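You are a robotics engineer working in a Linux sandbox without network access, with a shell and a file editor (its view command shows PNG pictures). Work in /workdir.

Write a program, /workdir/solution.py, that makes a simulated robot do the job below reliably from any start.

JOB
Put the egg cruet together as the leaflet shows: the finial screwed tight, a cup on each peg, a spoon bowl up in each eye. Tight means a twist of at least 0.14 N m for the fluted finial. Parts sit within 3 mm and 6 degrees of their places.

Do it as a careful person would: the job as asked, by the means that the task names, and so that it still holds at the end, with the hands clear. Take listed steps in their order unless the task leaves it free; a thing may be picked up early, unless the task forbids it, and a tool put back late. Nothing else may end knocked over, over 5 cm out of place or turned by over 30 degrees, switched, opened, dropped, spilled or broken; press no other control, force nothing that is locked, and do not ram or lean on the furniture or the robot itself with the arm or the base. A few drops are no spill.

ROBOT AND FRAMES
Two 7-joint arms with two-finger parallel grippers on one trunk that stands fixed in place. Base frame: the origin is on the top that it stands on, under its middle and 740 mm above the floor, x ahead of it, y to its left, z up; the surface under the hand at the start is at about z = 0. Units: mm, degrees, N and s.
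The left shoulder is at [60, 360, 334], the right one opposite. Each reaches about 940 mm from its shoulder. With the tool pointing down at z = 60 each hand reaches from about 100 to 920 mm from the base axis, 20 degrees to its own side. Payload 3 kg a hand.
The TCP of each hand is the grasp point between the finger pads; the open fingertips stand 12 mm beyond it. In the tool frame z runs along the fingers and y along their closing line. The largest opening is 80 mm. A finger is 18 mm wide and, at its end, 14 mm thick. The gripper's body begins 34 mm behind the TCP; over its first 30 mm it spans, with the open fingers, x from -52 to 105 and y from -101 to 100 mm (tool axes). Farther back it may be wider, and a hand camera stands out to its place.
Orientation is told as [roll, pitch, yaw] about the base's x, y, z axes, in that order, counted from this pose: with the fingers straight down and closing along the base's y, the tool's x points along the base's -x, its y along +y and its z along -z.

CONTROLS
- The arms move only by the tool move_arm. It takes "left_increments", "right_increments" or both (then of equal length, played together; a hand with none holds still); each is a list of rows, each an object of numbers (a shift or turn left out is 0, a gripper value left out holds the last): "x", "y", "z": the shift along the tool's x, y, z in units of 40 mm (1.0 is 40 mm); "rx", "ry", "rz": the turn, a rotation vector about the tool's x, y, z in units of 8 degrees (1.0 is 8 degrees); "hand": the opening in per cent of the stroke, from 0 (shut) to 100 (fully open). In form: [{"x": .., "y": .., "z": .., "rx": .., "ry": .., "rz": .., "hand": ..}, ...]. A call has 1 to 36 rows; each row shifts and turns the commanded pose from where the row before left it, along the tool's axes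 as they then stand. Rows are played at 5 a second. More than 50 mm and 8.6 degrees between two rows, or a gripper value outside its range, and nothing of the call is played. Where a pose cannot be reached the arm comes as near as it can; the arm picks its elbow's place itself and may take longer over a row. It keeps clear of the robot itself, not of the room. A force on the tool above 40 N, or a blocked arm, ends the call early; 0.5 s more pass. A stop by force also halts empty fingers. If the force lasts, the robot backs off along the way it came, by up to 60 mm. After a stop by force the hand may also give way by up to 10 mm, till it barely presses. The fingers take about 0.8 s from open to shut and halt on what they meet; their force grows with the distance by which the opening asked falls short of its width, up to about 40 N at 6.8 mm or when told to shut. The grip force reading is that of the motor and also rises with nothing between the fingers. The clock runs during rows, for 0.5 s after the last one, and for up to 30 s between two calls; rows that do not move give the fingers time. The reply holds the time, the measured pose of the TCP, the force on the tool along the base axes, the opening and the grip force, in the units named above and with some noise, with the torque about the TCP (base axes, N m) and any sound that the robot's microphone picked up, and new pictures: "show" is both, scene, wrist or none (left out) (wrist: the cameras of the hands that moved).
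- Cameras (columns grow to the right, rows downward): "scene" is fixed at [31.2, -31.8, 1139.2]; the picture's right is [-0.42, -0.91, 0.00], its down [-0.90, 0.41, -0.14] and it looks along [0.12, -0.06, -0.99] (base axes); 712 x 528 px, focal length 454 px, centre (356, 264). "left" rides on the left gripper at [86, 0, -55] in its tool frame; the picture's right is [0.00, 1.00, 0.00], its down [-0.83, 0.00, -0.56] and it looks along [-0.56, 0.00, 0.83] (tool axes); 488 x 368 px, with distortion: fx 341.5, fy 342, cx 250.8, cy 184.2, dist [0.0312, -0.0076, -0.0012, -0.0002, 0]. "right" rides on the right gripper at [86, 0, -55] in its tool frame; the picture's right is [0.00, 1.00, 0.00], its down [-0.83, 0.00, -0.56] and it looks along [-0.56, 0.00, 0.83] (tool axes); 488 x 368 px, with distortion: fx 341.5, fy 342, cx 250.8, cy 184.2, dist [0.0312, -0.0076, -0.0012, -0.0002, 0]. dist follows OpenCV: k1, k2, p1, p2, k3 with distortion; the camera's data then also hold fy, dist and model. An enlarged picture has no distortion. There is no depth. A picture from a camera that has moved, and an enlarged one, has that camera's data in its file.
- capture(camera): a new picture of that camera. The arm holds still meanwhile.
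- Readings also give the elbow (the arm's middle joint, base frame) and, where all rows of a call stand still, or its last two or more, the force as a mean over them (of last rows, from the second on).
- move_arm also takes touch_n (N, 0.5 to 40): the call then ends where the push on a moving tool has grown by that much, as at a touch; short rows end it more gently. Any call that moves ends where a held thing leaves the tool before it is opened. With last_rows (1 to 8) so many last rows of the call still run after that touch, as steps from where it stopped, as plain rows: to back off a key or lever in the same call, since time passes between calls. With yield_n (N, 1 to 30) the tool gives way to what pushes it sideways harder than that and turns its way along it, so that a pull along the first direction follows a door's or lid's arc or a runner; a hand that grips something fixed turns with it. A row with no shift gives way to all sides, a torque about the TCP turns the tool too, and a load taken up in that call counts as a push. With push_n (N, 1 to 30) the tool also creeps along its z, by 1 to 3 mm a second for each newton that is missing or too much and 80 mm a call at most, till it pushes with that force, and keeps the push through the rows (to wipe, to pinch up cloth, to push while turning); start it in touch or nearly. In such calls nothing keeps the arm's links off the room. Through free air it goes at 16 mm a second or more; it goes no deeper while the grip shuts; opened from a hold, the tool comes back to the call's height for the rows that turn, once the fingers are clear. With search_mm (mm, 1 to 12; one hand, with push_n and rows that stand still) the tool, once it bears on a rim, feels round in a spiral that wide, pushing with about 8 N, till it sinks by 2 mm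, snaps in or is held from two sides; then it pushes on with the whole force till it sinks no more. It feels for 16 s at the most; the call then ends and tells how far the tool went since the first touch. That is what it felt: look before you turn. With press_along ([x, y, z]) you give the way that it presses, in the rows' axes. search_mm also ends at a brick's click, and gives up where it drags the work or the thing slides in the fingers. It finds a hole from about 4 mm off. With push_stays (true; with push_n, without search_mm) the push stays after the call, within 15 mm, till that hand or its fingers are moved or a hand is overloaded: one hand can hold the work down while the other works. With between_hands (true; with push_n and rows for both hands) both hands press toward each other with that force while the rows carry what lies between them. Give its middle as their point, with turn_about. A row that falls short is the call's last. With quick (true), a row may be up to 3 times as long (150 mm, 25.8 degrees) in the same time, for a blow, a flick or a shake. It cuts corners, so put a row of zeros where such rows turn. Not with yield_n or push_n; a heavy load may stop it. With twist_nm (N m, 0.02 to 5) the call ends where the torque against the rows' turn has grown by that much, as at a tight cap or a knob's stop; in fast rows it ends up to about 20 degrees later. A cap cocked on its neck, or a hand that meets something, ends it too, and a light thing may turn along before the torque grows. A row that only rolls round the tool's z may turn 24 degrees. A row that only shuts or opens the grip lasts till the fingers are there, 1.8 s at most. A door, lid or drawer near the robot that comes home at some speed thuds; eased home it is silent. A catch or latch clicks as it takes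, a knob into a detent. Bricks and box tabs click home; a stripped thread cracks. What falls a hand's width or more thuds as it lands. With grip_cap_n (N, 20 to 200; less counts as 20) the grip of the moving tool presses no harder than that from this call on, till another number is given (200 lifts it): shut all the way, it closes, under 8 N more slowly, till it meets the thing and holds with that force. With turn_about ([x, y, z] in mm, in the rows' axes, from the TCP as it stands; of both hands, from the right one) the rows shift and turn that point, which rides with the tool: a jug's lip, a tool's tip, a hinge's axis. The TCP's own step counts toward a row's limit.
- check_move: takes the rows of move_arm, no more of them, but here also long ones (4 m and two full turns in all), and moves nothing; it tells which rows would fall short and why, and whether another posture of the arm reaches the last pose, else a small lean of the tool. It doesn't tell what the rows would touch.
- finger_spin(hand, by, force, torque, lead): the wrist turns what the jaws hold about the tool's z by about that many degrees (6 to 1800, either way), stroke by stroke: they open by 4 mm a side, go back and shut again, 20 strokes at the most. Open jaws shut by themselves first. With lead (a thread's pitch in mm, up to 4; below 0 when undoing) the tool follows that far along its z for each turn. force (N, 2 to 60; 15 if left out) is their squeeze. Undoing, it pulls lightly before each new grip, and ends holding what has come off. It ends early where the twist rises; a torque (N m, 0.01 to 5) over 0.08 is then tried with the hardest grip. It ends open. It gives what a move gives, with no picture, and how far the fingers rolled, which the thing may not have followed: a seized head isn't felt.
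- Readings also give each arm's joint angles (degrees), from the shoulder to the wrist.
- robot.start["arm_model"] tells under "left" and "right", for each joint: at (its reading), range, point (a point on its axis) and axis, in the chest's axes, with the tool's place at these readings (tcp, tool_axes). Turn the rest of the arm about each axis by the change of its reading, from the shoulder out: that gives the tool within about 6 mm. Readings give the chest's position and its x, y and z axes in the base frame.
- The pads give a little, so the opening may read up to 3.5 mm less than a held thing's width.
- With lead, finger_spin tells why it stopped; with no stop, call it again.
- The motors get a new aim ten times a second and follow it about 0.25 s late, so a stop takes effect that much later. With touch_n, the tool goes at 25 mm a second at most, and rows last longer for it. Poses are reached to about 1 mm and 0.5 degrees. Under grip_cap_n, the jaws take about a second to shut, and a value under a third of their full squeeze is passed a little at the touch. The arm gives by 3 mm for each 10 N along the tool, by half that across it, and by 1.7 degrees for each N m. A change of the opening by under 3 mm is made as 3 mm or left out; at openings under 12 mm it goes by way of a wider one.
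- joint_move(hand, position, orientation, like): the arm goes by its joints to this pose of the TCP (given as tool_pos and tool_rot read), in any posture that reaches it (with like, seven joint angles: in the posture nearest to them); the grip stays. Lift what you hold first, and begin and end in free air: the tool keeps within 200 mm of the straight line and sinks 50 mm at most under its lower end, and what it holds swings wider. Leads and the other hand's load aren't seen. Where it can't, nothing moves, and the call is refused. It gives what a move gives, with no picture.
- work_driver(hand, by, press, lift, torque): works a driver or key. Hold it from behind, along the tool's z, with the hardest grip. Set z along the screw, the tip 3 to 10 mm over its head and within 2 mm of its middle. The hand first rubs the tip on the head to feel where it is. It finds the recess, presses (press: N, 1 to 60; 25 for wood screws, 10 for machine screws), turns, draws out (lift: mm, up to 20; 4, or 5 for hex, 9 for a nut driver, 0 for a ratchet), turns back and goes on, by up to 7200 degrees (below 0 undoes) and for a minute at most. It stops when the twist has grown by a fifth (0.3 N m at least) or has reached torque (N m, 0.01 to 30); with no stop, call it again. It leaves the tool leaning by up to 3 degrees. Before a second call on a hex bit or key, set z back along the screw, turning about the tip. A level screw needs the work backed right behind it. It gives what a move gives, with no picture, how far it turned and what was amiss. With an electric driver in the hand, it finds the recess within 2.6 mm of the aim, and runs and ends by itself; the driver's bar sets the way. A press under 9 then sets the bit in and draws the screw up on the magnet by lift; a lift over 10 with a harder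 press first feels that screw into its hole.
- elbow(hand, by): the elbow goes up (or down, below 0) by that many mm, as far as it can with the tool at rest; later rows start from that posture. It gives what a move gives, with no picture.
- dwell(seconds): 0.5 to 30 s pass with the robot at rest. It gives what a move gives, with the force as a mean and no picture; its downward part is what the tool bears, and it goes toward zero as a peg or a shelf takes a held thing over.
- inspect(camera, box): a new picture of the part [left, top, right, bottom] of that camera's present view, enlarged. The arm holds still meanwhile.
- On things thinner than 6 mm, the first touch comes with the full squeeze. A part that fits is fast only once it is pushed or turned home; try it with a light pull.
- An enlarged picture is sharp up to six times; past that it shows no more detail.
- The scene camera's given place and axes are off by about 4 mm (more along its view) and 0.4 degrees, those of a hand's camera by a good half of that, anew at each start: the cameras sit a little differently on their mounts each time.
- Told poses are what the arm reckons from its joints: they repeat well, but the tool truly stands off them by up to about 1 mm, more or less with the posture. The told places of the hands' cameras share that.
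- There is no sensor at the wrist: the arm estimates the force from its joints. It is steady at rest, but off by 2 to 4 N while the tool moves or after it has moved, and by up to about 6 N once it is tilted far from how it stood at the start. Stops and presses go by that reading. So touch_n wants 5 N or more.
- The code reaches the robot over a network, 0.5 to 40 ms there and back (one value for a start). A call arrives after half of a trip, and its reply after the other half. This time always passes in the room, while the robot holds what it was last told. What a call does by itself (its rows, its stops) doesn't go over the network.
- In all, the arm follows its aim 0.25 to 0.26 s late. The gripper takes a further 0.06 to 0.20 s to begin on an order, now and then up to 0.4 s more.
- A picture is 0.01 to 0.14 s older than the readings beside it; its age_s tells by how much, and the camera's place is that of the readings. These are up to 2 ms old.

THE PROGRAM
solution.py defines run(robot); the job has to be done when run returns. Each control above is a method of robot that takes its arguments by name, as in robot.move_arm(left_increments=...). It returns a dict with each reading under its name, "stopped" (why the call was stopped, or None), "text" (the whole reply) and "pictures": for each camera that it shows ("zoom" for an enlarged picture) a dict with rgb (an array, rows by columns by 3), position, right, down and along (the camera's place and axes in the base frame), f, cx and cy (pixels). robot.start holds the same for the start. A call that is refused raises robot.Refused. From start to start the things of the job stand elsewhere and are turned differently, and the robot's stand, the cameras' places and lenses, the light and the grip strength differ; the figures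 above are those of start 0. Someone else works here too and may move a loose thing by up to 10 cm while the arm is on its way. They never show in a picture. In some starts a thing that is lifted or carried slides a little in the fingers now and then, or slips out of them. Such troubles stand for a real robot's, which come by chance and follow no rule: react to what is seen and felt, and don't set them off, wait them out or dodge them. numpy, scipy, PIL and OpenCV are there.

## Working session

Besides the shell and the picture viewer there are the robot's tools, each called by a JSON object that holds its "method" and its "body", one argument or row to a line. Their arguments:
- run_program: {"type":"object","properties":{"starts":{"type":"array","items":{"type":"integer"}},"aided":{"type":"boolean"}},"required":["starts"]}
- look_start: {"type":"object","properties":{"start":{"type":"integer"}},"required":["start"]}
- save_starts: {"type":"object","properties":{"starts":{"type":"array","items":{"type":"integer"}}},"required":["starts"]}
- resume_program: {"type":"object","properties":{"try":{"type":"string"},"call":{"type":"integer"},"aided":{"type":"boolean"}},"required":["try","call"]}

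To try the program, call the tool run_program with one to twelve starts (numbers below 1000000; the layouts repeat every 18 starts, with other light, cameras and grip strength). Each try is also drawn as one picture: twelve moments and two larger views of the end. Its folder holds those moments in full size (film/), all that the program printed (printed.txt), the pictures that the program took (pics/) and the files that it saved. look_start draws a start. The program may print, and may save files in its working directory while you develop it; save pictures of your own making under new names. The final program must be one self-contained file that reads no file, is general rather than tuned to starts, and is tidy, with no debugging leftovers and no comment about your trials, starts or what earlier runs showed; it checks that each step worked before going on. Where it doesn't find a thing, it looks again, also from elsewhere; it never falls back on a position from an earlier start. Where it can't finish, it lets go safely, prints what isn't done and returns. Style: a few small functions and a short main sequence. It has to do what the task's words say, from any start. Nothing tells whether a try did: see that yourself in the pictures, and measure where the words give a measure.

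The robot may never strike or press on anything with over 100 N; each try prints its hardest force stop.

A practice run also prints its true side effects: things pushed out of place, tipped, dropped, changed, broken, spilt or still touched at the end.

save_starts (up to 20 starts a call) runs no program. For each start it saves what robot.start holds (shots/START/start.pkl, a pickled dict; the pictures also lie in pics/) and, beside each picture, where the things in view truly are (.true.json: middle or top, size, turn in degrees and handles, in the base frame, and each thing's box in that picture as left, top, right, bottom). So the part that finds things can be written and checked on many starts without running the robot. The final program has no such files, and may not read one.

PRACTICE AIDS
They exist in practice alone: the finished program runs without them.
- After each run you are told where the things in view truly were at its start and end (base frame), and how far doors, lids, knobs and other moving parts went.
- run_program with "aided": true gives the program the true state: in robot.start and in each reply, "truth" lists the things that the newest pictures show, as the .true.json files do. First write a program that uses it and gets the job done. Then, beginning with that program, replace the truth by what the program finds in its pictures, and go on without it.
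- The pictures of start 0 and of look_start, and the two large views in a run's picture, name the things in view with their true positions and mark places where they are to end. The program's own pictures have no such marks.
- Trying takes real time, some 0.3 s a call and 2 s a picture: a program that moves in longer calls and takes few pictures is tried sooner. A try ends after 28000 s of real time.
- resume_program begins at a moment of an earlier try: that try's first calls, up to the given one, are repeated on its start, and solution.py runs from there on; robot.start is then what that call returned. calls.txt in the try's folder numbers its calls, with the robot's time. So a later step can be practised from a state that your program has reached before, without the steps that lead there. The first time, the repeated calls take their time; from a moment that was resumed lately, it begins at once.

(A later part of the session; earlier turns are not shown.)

View /workdir/v/m.png

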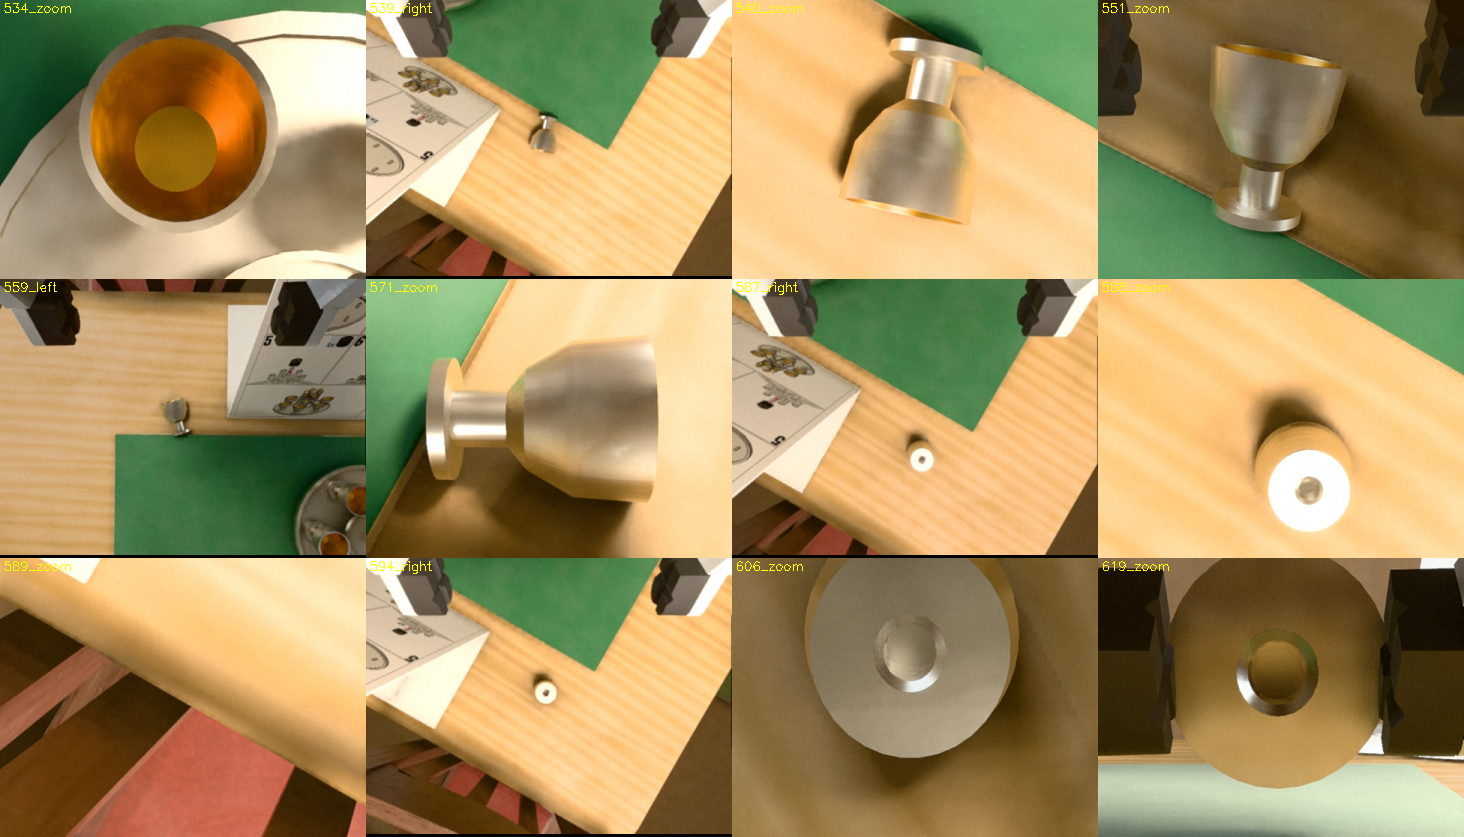

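```bash
cd /workdir && cmp solution.py dev/solution_052.py && echo same && wc -l solution.py src/*
```

```text
same
  1739 solution.py
    80 src/a_head.py
    94 src/b_shape.py
    85 src/c_parts.py
   116 src/d_view.py
   103 src/e_fit.py
   230 src/f_arm.py
   102 src/g_scene.py
   211 src/h_plan.py
   100 src/i_find.py
   174 src/j_cell.py
   210 src/k_hands.py
   235 src/l_job.py
  3479 total
```

```bash
cd /workdir && cat src/l_job.py
```

```text
# ---------------------------------------------------------------- the job

STACK = ("rest", "column", "carrier", "collar", "finial")
SEATED_SHARE = {"rest": 0.25, "column": 0.4, "carrier": 0.4, "collar": 0.5, "finial": 0.37, "cup": 0.47, "bowl": 0.52}
THREAD, PITCH, TORQUES = 7.0, 1.25, (0.2, 0.2, 0.2, 0.2, 0.17, 0.17, 0.15)


def free_seats(cell, kind):
    """The frames in which a part of this kind is still to be let go."""
    stand = cell.scene.one("stand").frame
    if kind in STACK:
        below = sum(SHAPES[part].height for part in STACK[:STACK.index(kind)])
        seats = [stand @ shift(z=TRAY_FLOOR + below + THREAD * (kind == "finial"))]
    elif kind == "cup":
        seats = [stand @ peg @ shift(z=TRAY_FLOOR) for peg in PEGS]
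    else:
        depth = SHAPES["rest"].height + SHAPES["column"].height - DISH_FLOOR
        seats = [raised(cell.scene.one("carrier").frame, -depth) @ eye @ turn("z", 180) for eye in EYES]
    taken = [thing.seat for thing in cell.scene.all(kind) if thing.seat is not None]
    return [seat for seat in seats if all(np.linalg.norm((seat - other)[:2, 3]) > 12 for other in taken)]


def make_room(cell, thing, goals, bound):
    """Lay the thing where it is better to take, or else put aside the neighbour that is most in the way."""
    scene, cost = cell.scene, partial(cost_if, cell.scene, cell.hands, thing, goals)
    moves = [(thing, [spot for spot in clearings(scene, thing) if thing.overturned or cost(thing, spot, 4) < 4])]
    movable = scene.loose(*RESTING) + scene.all("cup") * scene.on_tray(thing)
    without = {other: cost(other, shift(z=-500)) for other in movable
               if 0 < apart(other.frame, thing.frame) < 170 and not other.put_aside}
    neighbours = sorted(without, key=lambda other: (without[other], apart(other.frame, thing.frame)))
    for mover, frames in moves + [(other, clearings(scene, other)) for other in neighbours if without[other] <= bound]:
        if plan := frames and choose_plan(cell, [mover], frames, bound, all_grips(mover)):
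            take(cell, plan)
            mover.put_aside = True
            return set_down(cell, plan.hand, frames)


def choices(cell, kind):
    """Lists of goals to plan for, in turn; spoons go far from the right arm first."""
    goals = [raised(seat, SLIDES.get(kind, 0)) for seat in free_seats(cell, kind)]
    goals.sort(key=lambda goal: -np.linalg.norm(goal[:3, 3] - cell.hands[1].chain.shoulder))
    return [[goal] for goal in goals] if kind == "spoon" else [goals]


def fetch(cell, kind):
    """Find a loose part of this kind and pick it up; gives the place that the grip was chosen for."""
    scene = cell.scene
    for bound in (7, 7, *[np.inf] * 4):
        cell.search()
        if not scene.loose(kind):
            cell.survey()
        if not scene.loose(kind):
            raise Trouble(f"no loose {kind} was found")
        things = list(filter(scene.on_tray, scene.loose(kind))) or scene.loose(kind)
        first = min(things, key=lambda thing: (not thing.lies, -round(thing.middle[0] / 30), -thing.middle[1]))
        if kind != "spoon":
            with suppress(NoWay):
                cell.look_over(first.middle)
        if first in scene.things:
            things = sorted(set(things) & set(scene.things), key=lambda thing: apart(thing.frame, first.frame))
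            for goals in choices(cell, kind):
                if plan := choose_plan(cell, things, goals, bound):
                    take(cell, plan)
                    return plan.place.tool @ plan.hold
            make_room(cell, first, sum(choices(cell, kind), []), bound)
    raise Trouble(f"the {kind} could not be taken")


def seen_in_seat(cell, hand, thing, seat):
    """Look whether the part stands in this seat; if so, enter it there."""
    thing.frame, kind, swing = (seat, "bowl", 5) if thing.kind == "spoon" else (seat, thing.kind, 0)
    view, pivot = cell.close_up(hand, thing, 10), seat @ shift(z=58 if swing else 0)
    spin = 28 if kind == "carrier" else 3 * swing
    spans, slack = (2, 2, 0, swing, swing, spin), (2, 2, 0.5, 0.5 + swing, 0.5 + swing, 5 + spin / 3)
    fit = locate([view], SHAPES[kind], seat, pivot, spans, slack)
    if fit.share < SEATED_SHARE[kind] or fit.shown < 0.3:
        return False
    thing.seat = seat
    if thing.kind == "carrier":
        thing.frame = shift(*seat[:3, 3]) @ turn("z", heading(fit.frame[:, 0]))
    return True


def check_seated(cell, thing, seat):
    """Make sure that the part stands in its seat, if need be from other sides; else forget it."""
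    outward = heading(seat[:3, 3] - cell.scene.one("stand").frame[:3, 3]) if thing.kind not in STACK else 180
    for side in (None, outward, outward + 60, outward - 60):
        with suppress(NoWay):
            hand = cell.active if side is None else cell.go_and_view(
                apply(seat, thing.shape.height / 2 * UP), 260, slants=(40, 25), sides=(side, side + 20, side - 20))
            if seen_in_seat(cell, hand, thing, seat):
                return
    cell.scene.drop(thing)
    raise Trouble(f"the {thing.kind} is not seen in its place")


def recover(cell):
    """After trouble: lay down what is still held, get clear, and see whether what slipped fell into its seat."""
    hand, thing = cell.active, cell.active.held
    if thing and gripped(hand):
        return set_down(cell, hand, clearings(cell.scene, thing))
    if thing:
        thing.frame, hand.held = hand.tool @ hand.hold, None
        hand.grip(max(hand.gap + 6, hand.held_by.released))
    hand.move(raised(hand.tool, np.clip(220 - hand.tool[2, 3], 0, 100)), stride=20)
    cell.open_up(hand)
    if (easy := stop_at(hand, hand.tool)).cost < np.inf:
        hand.untangle(easy.angles)
    if thing:
        seats = free_seats(cell, thing.kind)
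        under = [seat for seat in seats if np.linalg.norm((seat - thing.frame)[:2, 3]) < 10]
        check_seated(cell, thing, under[0]) if under else cell.scene.drop(thing)


def put_in_place(cell, kind):
    """Take one part of this kind, unless it is in the hand already, to a free seat."""
    if not free_seats(cell, kind):
        return
    planned = None if cell.active.held else fetch(cell, kind)
    hand, thing, seats = cell.active, cell.active.held, free_seats(cell, kind)
    if thing.kind != kind:
        raise Trouble(f"the {thing.kind} is still in the hand")
    if kind == "spoon":
        seats = seats if planned is None else [min(seats, key=lambda seat: apart(seat, planned))]
        top = cell.scene.one("carrier").frame[2, 3] + SHAPES["eye"].height
        seat = seat_spoon(cell, hand, seats, SHAPES["eye"], top)
    else:
        seat = seat_on_pin(cell, hand, seats, BOARD_TOP + (PEG_TOP if kind == "cup" else ROD_TOP))
    check_seated(cell, thing, seat)
    if not free_seats(cell, kind):
        for mistaken in cell.scene.loose(kind):
            cell.scene.drop(mistaken)


def persist(cell, step, *arguments, tries=8):
    """Do a step, and try it anew after trouble."""
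    for left in reversed(range(tries)):
        try:
            return step(cell, *arguments)
        except Exception as trouble:
            if not left:
                raise
            print(f"Trying anew: {trouble}")
            with suppress(Exception):
                recover(cell)


def fill(cell, kind):
    """Put parts of this kind in place until none of their seats is free."""
    for _ in range(COUNTS[kind] + 4):
        persist(cell, put_in_place, kind)
    if free_seats(cell, kind):
        raise Trouble(f"a place for a {kind} is still empty")


def spin_finial(cell, degrees, torque):
    """Turn the finial by its flutes; tells whether that torque was reached."""
    finial, (grip,) = cell.scene.one("finial"), GRIPS["finial"]
    tools = [frame @ grip.frames[0] @ shift(z=2) @ DOWN for frame in alike("finial", [finial.frame])]
    for hand in 2 * sorted(cell.hands, key=lambda hand: hand is not cell.active):
        stop = best_stop(hand, cell.scene.space(), tools, grip.open)
        if stop.tool is not None and cell.approach(hand, stop, 45, 200, grip.open):
            break
    else:
        raise NoWay("the finial is out of reach")
    hand.go(stop.tool, stride=20, touch_n=8)
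    hand.settle(stop.tool)
    hand.grip(0, 200)
    if abs(hand.gap - grip.width) > 3.5:
        raise Trouble("the finial is not between the fingers")
    lead = float(np.copysign(PITCH, degrees))
    hand.read(cell.robot.finger_spin(hand=hand.side, by=degrees, force=15, torque=torque, lead=lead))
    hand.aim, tight = hand.tool, "rose to the torque" in (hand.reply["stopped"] or "")
    sunk = np.clip((finial.seat - finial.frame + stop.tool - hand.tool)[2, 3], 0, THREAD)
    finial.frame = raised(finial.seat, -sunk)
    hand.grip(grip.open)
    hand.go(raised(hand.tool, HOVER), stride=15)
    return tight


def finial_gap(cell):
    """Look from the side how far the finial stands over the collar, and how the carrier is turned."""
    finial, carrier = cell.scene.one("finial"), cell.scene.one("carrier")
    hand, middle = cell.go_and_view(finial.middle, 240, slants=(45, 35)), raised(finial.seat, -THREAD / 2)
    view = hand.look(np.vstack([apply(thing.frame, thing.shape.hull) for thing in (finial, carrier)]), 8)
    fit = locate([view], finial.shape, middle, middle, (0, 0, 5, 0, 0, 0), (0.3, 0.3, 8, 0.3, 0.3, 0))
    hide(view, cell.scene.all("collar", "finial"), 0.5)
    turned = locate([view], carrier.shape, carrier.frame, carrier.frame, (0, 0, 0, 0, 0, 28), (0.7, 0.7, 0.5, 0, 0, 20))
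    if turned.share > LEAST_SHARE["carrier"] - 0.1:
        carrier.frame = shift(*carrier.frame[:3, 3]) @ turn("z", heading(turned.frame[:, 0]))
    return (fit.frame - finial.seat)[2, 3] + THREAD


def tighten(cell):
    """Screw the finial down until it takes the torque; where it binds too high up, ease it back first."""
    finial = cell.scene.one("finial")
    for torque in TORQUES:
        if spin_finial(cell, 1500, torque):
            if min(finial_gap(cell), THREAD - apart(finial.frame, finial.seat)) < 2.5:
                finial.frame = raised(finial.seat, -THREAD)
                return
            spin_finial(cell, -400, 0.3)
    raise Trouble("the finial is not tight")


def get_clear(cell):
    """Empty the hand, on a free spot or else right below, and take it out of the way."""
    hand = cell.active
    for _ in range(2):
        with suppress(Exception):
            if hand.held:
                recover(cell)
    with suppress(Exception):
        if hand.held:
            hand.move(raised(hand.tool, -hand.tool[2, 3]), stride=10, touch_n=6)
            let_go(cell, hand)
        hand.move(raised(hand.tool, np.clip(220 - hand.tool[2, 3], 0, 200)), stride=20)
        cell.park(hand)


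def run(robot):
    cell = Cell(robot)
    steps = {"finding the parts": partial(persist, cell, Cell.set_up),
             **{f"placing the {kind}": partial(fill, cell, kind) for kind in STACK},
             "tightening the finial": partial(persist, cell, tighten),
             **{f"placing the {kind}s": partial(fill, cell, kind) for kind in ("cup", "spoon")}}
    try:
        for name in list(steps):
            steps[name]()
            del steps[name]
    except Exception as trouble:
        print(f"Giving up: {trouble}. Not done: {', '.join(steps)}.")
    get_clear(cell)
```

```bash
cd /workdir && cat src/h_plan.py src/k_hands.py
```

```text
# ---------------------------------------------------------------- planning grasps and ways

class Grip:
    """A way to hold a part: the frames between the pads, its width there, and the hand's tilts by preference.

    Where the part may skew in this grip, play gives the spans and the slack within which to look for it."""

    def __init__(self, frames, width, slack, tilts, lowest=0.0, release=3.2, play=None):
        self.frames, self.tilts, self.lowest, self.play = frames, tilts, lowest, play
        self.width, self.open, self.released = width, width + 2 * slack, width + 2 * release


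TILTS = (45, 38, 52, 30, 15, 0, -15, -30, -38, -45, -52, 60, -60, 70, 80, -70)
STEEP_TILTS = (90, -90, 105, -105, 120, -120, 135, -135)
SKEWS = np.array([0, 10, -10, 20, -20])
GRIPS = {"rest": [Grip([shift(z=26)], 18.6, 6, (47, 52, 42), DISH_FLOOR)],
         "column": [Grip([shift(z=22)], 22, 9, (52, 45, 60, 38, 70, 80))],
         "carrier": [Grip([shift(z=9) @ turn("z", 30)], 71, 4.5, TILTS, release=4.5,
                          play=((5, 0, 5, 5, 10, 8), (3, 0.3, 3, 3, 4, 5)))],
         "collar": [Grip([shift(z=8)], 18.6, 9, TILTS)],
         "finial": [Grip([shift(z=21)], 25, 9, TILTS)],
         "cup": [Grip([shift(z=49)], 43, 8, TILTS)],
         "spoon": [Grip([shift(1, 0, 102) @ turn("z", side) for side in (90, 270)], 4.7, 9, (15, 30, 0, -15, -30),
                        play=((3, 0, 2, 6, 9, 0), (3, 0.7, 2, 5, 7, 0.5))),
                   Grip([shift(z=98) @ turn("z", side) for side in (0, 180)], 19.4, 6, TILTS[:8],
                        play=((3, 0, 2, 6, 9, 10), (3, 0.7, 2, 5, 7, 7)))]}
FOOT_GRIP = Grip([shift(z=1)], 32, 7, (125, -125, 132, -132, 118, -118, 140, -140, 105, -105))
RIM_GRIP = Grip([shift(z=21) @ turn("x", side) @ shift(z=31) for side in (90, -90)], 8, 9, (0,))
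SPINS = {"carrier": range(0, 360, 60), "spoon": (0,)}
REVERSIBLE = ("column", "carrier", "collar")


def all_grips(thing):
    """For just moving a part: its usual grips with any tilt, and one across the ends of a part that lies."""
    if thing.overturned:
        return [FOOT_GRIP] + [RIM_GRIP] * (thing.kind == "rest")
    grips = [Grip(grip.frames, grip.width, (grip.open - grip.width) / 2, TILTS + STEEP_TILTS, grip.lowest,
                  play=grip.play) for grip in GRIPS[thing.kind]]
    if thing.lies and thing.shape.height < 60:
        to_rim = shift(z=12.5 * (thing.kind == "cup"))
        ends = [shift(z=thing.shape.height / 2) @ turn("x", side) @ to_rim for side in (90, -90)]
        grips.append(Grip(ends, thing.shape.height, 7, (0,)))
    return grips


class Stop:
    """A pose of the tool with its joint angles and its cost."""

    def __init__(self, tool=None, angles=None, cost=np.inf):
        self.tool, self.angles, self.cost = tool, angles, cost


def above(hand, stop, height):
    tool = raised(stop.tool, height)
    return Stop(tool, hand.chain.follow(stop.angles, tool[None], 20, 1.0)[0][0])


def stop_at(hand, tool):
    (angles,), (cost,) = hand.chain.postures(tool[None])
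    return Stop(tool, angles, cost)


def crowding(gap):
    return max(12 - gap, 0) ** 2 / 25 if gap > 1 else np.inf


def best_stop(hand, space, tools, gap, extra=0.0, heights=(0, 15, 35, 60, 100, 150), bound=np.inf):
    """Of these poses, each come to from above, the one that leaves the most room and strains the arm least."""
    if bound <= 0 or not len(tools):
        return Stop()
    tools = np.array(tools)
    angles, costs = hand.chain.postures(tools)
    costs, best = costs + extra, Stop(cost=bound)
    for refused in hand.refused:
        costs += 8 * np.exp(-np.square((tools - refused)[:, :3] @ [0, 0, -200, 1] / 60).sum(1))
        costs[np.abs(tools - refused).max((1, 2)) < 0.1] = np.inf
    for index in np.argsort(costs):
        if costs[index] >= best.cost:
            break
        cost = costs[index]
        for height in heights:
            if cost < best.cost:
                cost = max(cost, costs[index] + crowding(space.round_hand(raised(tools[index], height), gap)))
        if cost < best.cost:
            cost += crowding(space.round_arm(hand.chain, angles[index]) / 3)
            cost += 2 * crowding(hand.round_robot(tools[index], angles[index]) / 4)
        if cost < best.cost:
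            best = Stop(tools[index], angles[index], cost)
    return best if best.tool is not None else Stop()


def alike(kind, frames):
    """The frames with every turn that leaves a part of this kind as it was."""
    return [frame @ turn("z", spin) for frame in frames for spin in SPINS.get(kind, range(0, 360, 15))]


def grasps(thing, grip, tilt):
    """For each way to hold the thing with this tilt: its frame in the tool's, and the tool's poses that give that.

    A thing that lies may be come to askew; the closing fingers turn it straight.
    """
    tips, flipped = np.array([(-9, 0, 12), (9, 0, 12)]), shift(z=thing.shape.height) @ turn("x", 180)
    for end, middle in product([np.eye(4), flipped][:1 + (thing.kind in REVERSIBLE)], grip.frames):
        grasp = middle @ turn("y", tilt) @ DOWN @ shift(z=-3)
        frames = [frame for frame in alike(thing.kind, [thing.frame @ end])
                  if abs((frame @ grasp)[2, 1]) < (0.7 if grip is RIM_GRIP else 0.15) and (frame @ grasp)[2, 2] < -0.45]
        if frames and not thing.lies:
            grasp = raised(grasp, max(0, grip.lowest + 1.5 - apply(grasp, tips)[:, 2].min()))
            yield inverse(grasp), [frame @ grasp for frame in frames]
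        for frame in frames * thing.lies:
            lowest = max((frame @ middle)[2, 3] - 7.5, apply(frame, thing.shape.hull)[:, 2].min() + 0.9)
            tool = raised(frame @ grasp, lowest - apply(frame @ grasp, tips)[:, 2].min())
            yield inverse(tool) @ frame, [pose(tool[:3, 3], (turn("z", skew) @ tool)[:3, :3]) for skew in SKEWS]


class Plan:
    """Which hand takes a thing how, and where it lets go."""

    def __init__(self, thing=None, hand=None, grip=None, hold=None, pick=None, place=None, cost=np.inf):
        self.thing, self.hand, self.grip, self.hold = thing, hand, grip, hold
        self.pick, self.place, self.cost = pick, place, cost


def plan_place(space, hand, kind, grip, hold, goals, bound=np.inf):
    tools = np.array(alike(kind, goals)) @ inverse(hold)
    tools = tools[(tools[:, 2, 2] < 0.1) & (np.abs(tools[:, 2, 1]) < 0.35)]
    return best_stop(hand, space, tools, grip.released, bound=bound)


def plan_transfer(scene, hands, thing, goals, bound=np.inf, grips=None):
    """The cheapest way, if any, to take the thing and let go of it at one of the goals."""
    before, after, best = scene.space(), scene.space(without=thing), Plan(cost=bound)
    skew_costs = np.abs(SKEWS) / 3 if thing.lies else 0.0
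    for grip in grips or GRIPS[thing.kind]:
        tilts = grip.tilts
        if thing.lies:
            tilts = sorted(tilts, key=lambda tilt: abs(abs(tilt) - 64) + 10 * (tilt < 0))
        for rank, tilt in enumerate(tilts):
            for (hold, tools), hand in product(grasps(thing, grip, tilt), hands):
                cost = 0.15 * rank
                pick = best_stop(hand, before, tools, grip.open, skew_costs, bound=best.cost - cost)
                if pick.cost < np.inf:
                    place = plan_place(after, hand, thing.kind, grip, hold, goals, best.cost - cost - pick.cost)
                    if place.cost < np.inf:
                        best = Plan(thing, hand, grip, hold, pick, place, cost + pick.cost + place.cost)
    return best


def clearings(scene, thing):
    """The ways for the thing to rest at the roomiest spots on the board, or for a spoon in a free hole of a rack.

    What is overturned is laid on its side; the spoon rest then falls upright by itself.
    """
    if thing.kind == "spoon":
        return scene.free_holes(thing)
    spots = apply(scene.one("board").frame, lattice((100, 340, 0, 0, 0, 0), [20] * 6)[:, :3])
    cloud = scene.space(thing).cloud
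    room = cKDTree(cloud[cloud[:, 2] > BOARD_TOP + 1, :2]).query(spots[:, :2])[0]
    tilts = (83,) if thing.overturned else RESTING[thing.kind]
    return [shift(*spot) @ turn("z", yaw) @ resting(thing.kind, tilt) for spot in peaks(spots, room, 70, 3)
            for tilt in tilts for yaw in (range(0, 360, 60) if tilt % 180 else (0,))]


def cost_if(scene, hands, thing, goals, moved, frame, bound=np.inf):
    """What it would cost to take the thing to one of the goals if it, or another thing, stood in that frame."""
    known, moved.frame = moved.frame, frame
    cost = plan_transfer(scene, hands, thing, goals, bound).cost
    moved.frame = known
    return cost


def viewpoint(space, hand, target, distance, slants=(0, 15, 30), sides=range(0, 360, 30), rolls=range(0, 360, 30)):
    """A stop whose camera looks at the target from that far, slanted from the vertical as little as may be."""
    choices = [(slant, side, roll) for slant in slants for side in (sides if slant else (0,)) for roll in rolls]
    tools = [shift(*target) @ turn("z", side) @ turn("y", slant) @ turn("z", roll - side - 90) @ shift(z=distance)
             @ turn("x", 180) @ inverse(hand.mount) for slant, side, roll in choices]
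    extra = np.array([slants.index(slant) + 0.02 * rolls.index(roll) for slant, _, roll in choices])
    return best_stop(hand, space, tools, 100, extra, (0, 60))


def way_up(hand, stop, height, bend):
    """Tool poses and joint angles from over the stop up to the height; above the bend they lead away from the body."""
    low = raised(stop.tool, max(0, min(height, bend, 130) - stop.tool[2, 3]))
    rise = np.array([np.isfinite(bend) * max(0, 300 - low[0, 3]), 0, max(0, height - low[2, 3])])
    tools = np.array([shift(*share * rise) @ low for share in np.linspace(0, 1, 2 + int(rise[0] / 50))])
    return tools, hand.chain.follow(stop.angles, tools, 20, 1.0)[0]


def room_along(space, hand, tools, angles, gap):
    room = min(min(space.round_hand(tool, gap), space.round_arm(hand.chain, step)) for tool, step in zip(tools, angles))
    return min([room] + [space.round_thing(hand.held.shape, tool @ hand.hold) for tool in tools if hand.held])


def routes(space, hand, end, lowest, gap):
    """Ways up, across by the joints, and down to the end with that opening; the roomy and low ones come first."""
    start, tight = Stop(hand.tool, hand.angles), []
    near_body, cornered = min(start.tool[0, 3], end.tool[0, 3]) < 270, bool(hand.held and start.tool[0, 3] < 180)
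    for height, bend in product(np.arange(lowest, 450, 30), [0] * cornered + [np.inf] + [130] * int(near_body)):
        (up, up_angles), (down, down_angles) = (way_up(hand, stop, height, bend) for stop in (start, end))
        ends = np.clip([up_angles[-1], down_angles[-1]], hand.chain.low + 0.12, hand.chain.high - 0.12)
        angles = np.linspace(*ends, 3 + int(np.abs(ends[1] - ends[0]) @ [8, 8, 4, 8, 3, 3, 2]))
        across = hand.chain.forward(angles)[0]
        room = min(room_along(space, hand, [*up[1:-1], *across], [*up_angles[1:-1], *angles], hand.gap),
                   room_along(space, hand, down[1:], down_angles[1:], gap),
                   *(hand.round_robot(*step) for step in zip(across[1:-1], angles[1:-1])))
        way = [*up[:-1], *across], angles[-1], [*down[-2::-1], end.tool]
        if room >= 18:
            yield way
        elif room >= 5:
            tight.append((room, way))
    yield from (way for _, way in sorted(tight, key=lambda entry: -entry[0]))


# ---------------------------------------------------------------- taking and placing

SQUEEZE, HOVER = 20, 60
SLIDES = {"collar": 7, "spoon": 28}  # so far over its seat a threaded part may be let go, to spare the fingers room


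def choose_plan(cell, things, goals, bound, grips=None):
    """The best plan for any of the things that the arm's own check agrees with, or None; goes over the thing."""
    for _ in range(8):
        best = Plan(cost=bound)
        for thing in things:
            if best.cost > 2.5:
                plan = plan_transfer(cell.scene, cell.hands, thing, goals, best.cost, grips)
                best = plan if plan.thing else best
        if not best.thing:
            break
        if cell.approach(best.hand, best.pick, HOVER, gap=best.grip.open):
            return best
    return None


def gripped(hand):
    return max(1.5, hand.held_by.width - 5) < hand.gap < hand.held_by.width + 3


def check_grip(hand):
    if not gripped(hand):
        raise Trouble(f"the {hand.held.kind} is not in the fingers (opening {hand.gap} mm)")


def take(cell, plan):
    """From above the thing: look, go down, grip it and lift it."""
    hand, thing, known = plan.hand, plan.thing, plan.thing.frame
    cell.open_up(hand)
    if not cell.confirm(hand, thing):
        hand.refused.append(plan.pick.tool)
        raise Trouble(f"the {thing.kind} is not where it was seen")
    tool = thing.frame @ inverse(known) @ plan.pick.tool
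    if np.linalg.norm(untwist(inverse(tool) @ plan.pick.tool)[3:]) > 20:
        raise Trouble(f"the {thing.kind} has turned")
    if cell.scene.space().round_hand(tool, plan.grip.open) < 0.5:
        raise Trouble(f"there is no room for the fingers at the {thing.kind}")
    hand.open(plan.grip.open)
    hand.go(raised(tool, HOVER - 10), rest=0)
    if not hand.move(tool, stride=20, touch_n=9) and apart(hand.tool, tool) > 2:
        hand.refused.append(plan.pick.tool)
        raise Trouble(f"the fingers met something at the {thing.kind}")
    hand.settle(tool)
    hand.grip(0, SQUEEZE)
    hand.held, hand.hold, hand.held_by, thing.seat = thing, plan.hold, plan.grip, None
    check_grip(hand)
    hand.go(raised(tool, RACK_TOP + 12 if thing.kind == "spoon" else 25), stride=15)
    check_grip(hand)


def see_held(hand, also=(), caution=1.0):
    """A view of the held thing and its frame: near where it was thought to be, unless it has clearly slid."""
    check_grip(hand)
    shape = hand.held.shape
    view = hand.look(np.vstack([apply(hand.tool @ hand.hold, shape.hull), *also]), 8)
    frame, pivot = view.tool @ hand.hold, view.tool
    reach = 15 if hand.held.kind == "column" else 6
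    spans, slack = hand.held_by.play or ((reach, 0, reach, 0, 12, 0), (3, 0.3, 3, 0.7, 4, 0.7))
    likely = np.divide(slack, 5 * caution)
    if hand.held_by.play:
        pivot = pivot @ turn("y", np.degrees(np.arctan2(hand.hold[0, 2], hand.hold[2, 2])))
        likely[5] = slack[5]
    usual = refine([view], shape, frame, pivot, likely, reach=1.2)
    slid = locate([view], shape, frame, pivot, spans, slack, 1.0, 4)
    deeper = abs((slid.frame - usual.frame)[:3, 3] @ view.camera[:3, 2])
    doubt = caution * (0.1 * abs(usual.evidence) + 6) + shape.spacing * (deeper / 2) ** 3
    fit = slid if slid.evidence > usual.evidence + doubt or slid.share > max(usual.share + 0.28, 0.6) else usual
    return view, fit.frame if fit.share > LEAST_SHARE[hand.held.kind] - 0.1 else frame


def measure_hold(hand, caution=1.0):
    view, frame = see_held(hand, caution=caution)
    hand.hold = inverse(view.tool) @ frame


def gauge_spoon(cell, hand, seat):
    """Measure how the spoon sits in the fingers where its handle shows best: over the bare board, near the seat."""
    eye, board = (inverse(hand.hold) @ hand.mount)[:3, 3], cell.scene.one("board").frame
    places = np.array(list(product((0, 60, -60, 110), (-168, 168), range(-120, 121, 30))))
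    tools = [shift(*apply(board, (x, y, 0))) @ turn("z", heading(seat[:, 0]) + yaw) @ shift(*eye * 110 / eye[2])
             @ inverse(hand.hold) for x, y, yaw in places]
    detours = np.abs(places[:, 2]) / 60 + [apart(tool, hand.tool) / 200 for tool in tools]
    for _ in range(3):
        stop = best_stop(hand, cell.scene.space(hand.held), tools, hand.gap, detours, (0,))
        if stop.tool is not None and cell.approach(hand, stop, 0, 100):
            return measure_hold(hand, 0.2)
    measure_hold(hand)


def line_up(cell, hand, goals, clearance):
    """Bring the held thing right over one of the goals, just clear of its pin; gives that goal."""
    for _ in range(6):
        space = cell.scene.space(hand.held)
        stop = plan_place(space, hand, hand.held.kind, hand.held_by, hand.hold, goals)
        if stop.tool is None:
            raise Trouble(f"there is no way to place the {hand.held.kind} as it is held")
        if cell.approach(hand, stop, clearance + 16, 100):
            goal = stop.tool @ hand.hold
            if hand.held.kind != "spoon":
                measure_hold(hand)
            tool = goal @ inverse(hand.hold)
            if space.round_hand(tool, hand.held_by.released) > 1 and apart(tool, stop.tool) < 15:
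                hand.settle(raised(tool, clearance + 6))
                return goal
    raise Trouble(f"the {hand.held.kind} could not be lined up")


def lower(hand, goal, clearance):
    """Let the held thing down over its pin until it rests; tells whether it came down all the way."""
    tool, searches = goal @ inverse(hand.hold), 0
    while searches < 3:
        before = hand.tool[2, 3] - tool[2, 3]
        hand.move(raised(tool, -3), stride=5, touch_n=12)
        check_grip(hand)
        height = hand.tool[2, 3] - tool[2, 3]
        if height > 2.5 and (height > clearance - 4 or height > before - 3):
            hand.move(hand.aim, rest=3, push_n=10, search_mm=5, press_along=(-hand.tool[2, :3]).tolist())
            height, searches = hand.tool[2, 3] - tool[2, 3], searches + 1
        if height <= min(7, clearance / 2 + 0.5) or height > clearance - 2:
            return height < clearance - 1.5
        tool = shift(*hand.tool[:2, 3] - tool[:2, 3]) @ tool
    return False


def let_go(cell, hand, frame=None):
    """Open just enough and rise clear; the thing is then where it was held, or in that frame."""
    thing, hand.held = hand.held, None
    thing.frame = hand.tool @ hand.hold if frame is None else frame
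    hand.grip(hand.held_by.released)
    hand.go(raised(hand.tool, HOVER), stride=15)
    cell.open_up(hand)


def set_down(cell, hand, goals):
    """Lay the held thing on the board, or stand a spoon in a rack, at one of the goals."""
    if hand.held.kind == "spoon":
        return seat_spoon(cell, hand, goals, SHAPES["hole"], BOARD_TOP + RACK_TOP)
    goal = line_up(cell, hand, goals, 5)
    for _ in range(2):
        hand.move(raised(goal @ inverse(hand.hold), -0.5), stride=3, touch_n=6)
        if (hand.tool @ hand.hold - goal)[2, 3] < 2:
            break
    let_go(cell, hand, goal)


def seat_on_pin(cell, hand, seats, pin_top):
    """Put the held part over the rod or a peg, down to one of the seats; gives that seat."""
    slide = SLIDES.get(hand.held.kind, 0)
    clearance = pin_top - seats[0][2, 3] - slide
    for _ in range(3):
        goal = line_up(cell, hand, [raised(seat, slide) for seat in seats], clearance)
        if lower(hand, goal, clearance):
            let_go(cell, hand)
            return raised(goal, -slide)
        hand.go(raised(hand.tool, clearance + 16 - (hand.tool @ hand.hold)[2, 3] + goal[2, 3]), stride=10)
    raise Trouble(f"the {hand.held.kind} does not go on")


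def ways_to_socket(hand, socket, top):
    """The level ways from the held spoon's handle to the socket, as gauged and as seen now, and how far it has spun."""
    view, seen = see_held(hand, [top])
    gauged, known = view.tool @ hand.hold, shift(*top - socket.height * UP)
    hide(view, [Thing("spoon", gauged)], 0.4)
    fit = locate([view], socket, known, known, (2.5, 2.5, 0, 0, 0, 0), (2, 2, 0.1, 0, 0, 0), 0.4)
    middle = (fit.frame if fit.share > 0.4 else known)[:3, 3]
    ways = [(middle - apply(spoon, max(0, top[2] - spoon[2, 3]) * UP))[:2] for spoon in (gauged, seen)]
    return *ways, abs(untwist(inverse(gauged) @ seen)[5])


def enter_socket(hand, socket, top, attempt):
    """Aim the handle at the socket and put its end in; tells whether it is seen to be in. Else it is lifted out."""
    most_spin = 2 if attempt < 3 else np.inf
    for limit in (0.5, 0.7, 0.9, 1.2):
        way, seen_way, spin = ways_to_socket(hand, socket, top)
        if spin > most_spin or (attempt == 0 and np.linalg.norm(way - seen_way) > 2.5):
            return False
        if np.linalg.norm(way) < limit:
            break
        better = shift(*0.9 * way) @ hand.aim
        hand.go(raised(better, 8), better, stride=4, rest=3)
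    start = hand.aim
    if hand.move(raised(start, top[2] - 13 - (hand.tool @ hand.hold)[2, 3]), stride=3, touch_n=8):
        _, seen_way, spin = ways_to_socket(hand, socket, top)
        if np.linalg.norm(seen_way) < 4 and spin < 1.5 * most_spin:
            return True
    hand.go(raised(start, 10), stride=10)
    return False


def seat_spoon(cell, hand, seats, socket, height):
    """Stand the held spoon in one of the seats, through the socket that ends at that height; gives that seat."""
    space, drop = cell.scene.space(hand.held), min(SLIDES["spoon"], height - seats[0][2, 3] - 25)
    for attempt in range(6):
        gauge_spoon(cell, hand, seats[0])
        goal = line_up(cell, hand, [raised(seat, drop) for seat in seats], height - seats[0][2, 3] - drop)
        if enter_socket(hand, socket, np.r_[goal[:2, 3], height], attempt):
            seat, tip = raised(goal, -drop), (hand.aim @ hand.hold)[2, 3]
            tools = [raised(hand.aim, seat[2, 3] + left - tip) for left in np.linspace(min(4, drop), drop, 7)]
            free = [tool for tool in tools if space.round_hand(tool, hand.held_by.released) > 5]
            hand.move((free + tools[-1:])[0], stride=5, touch_n=8)
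            let_go(cell, hand, seat)
            return seat
    raise Trouble("the spoon does not go in")
```

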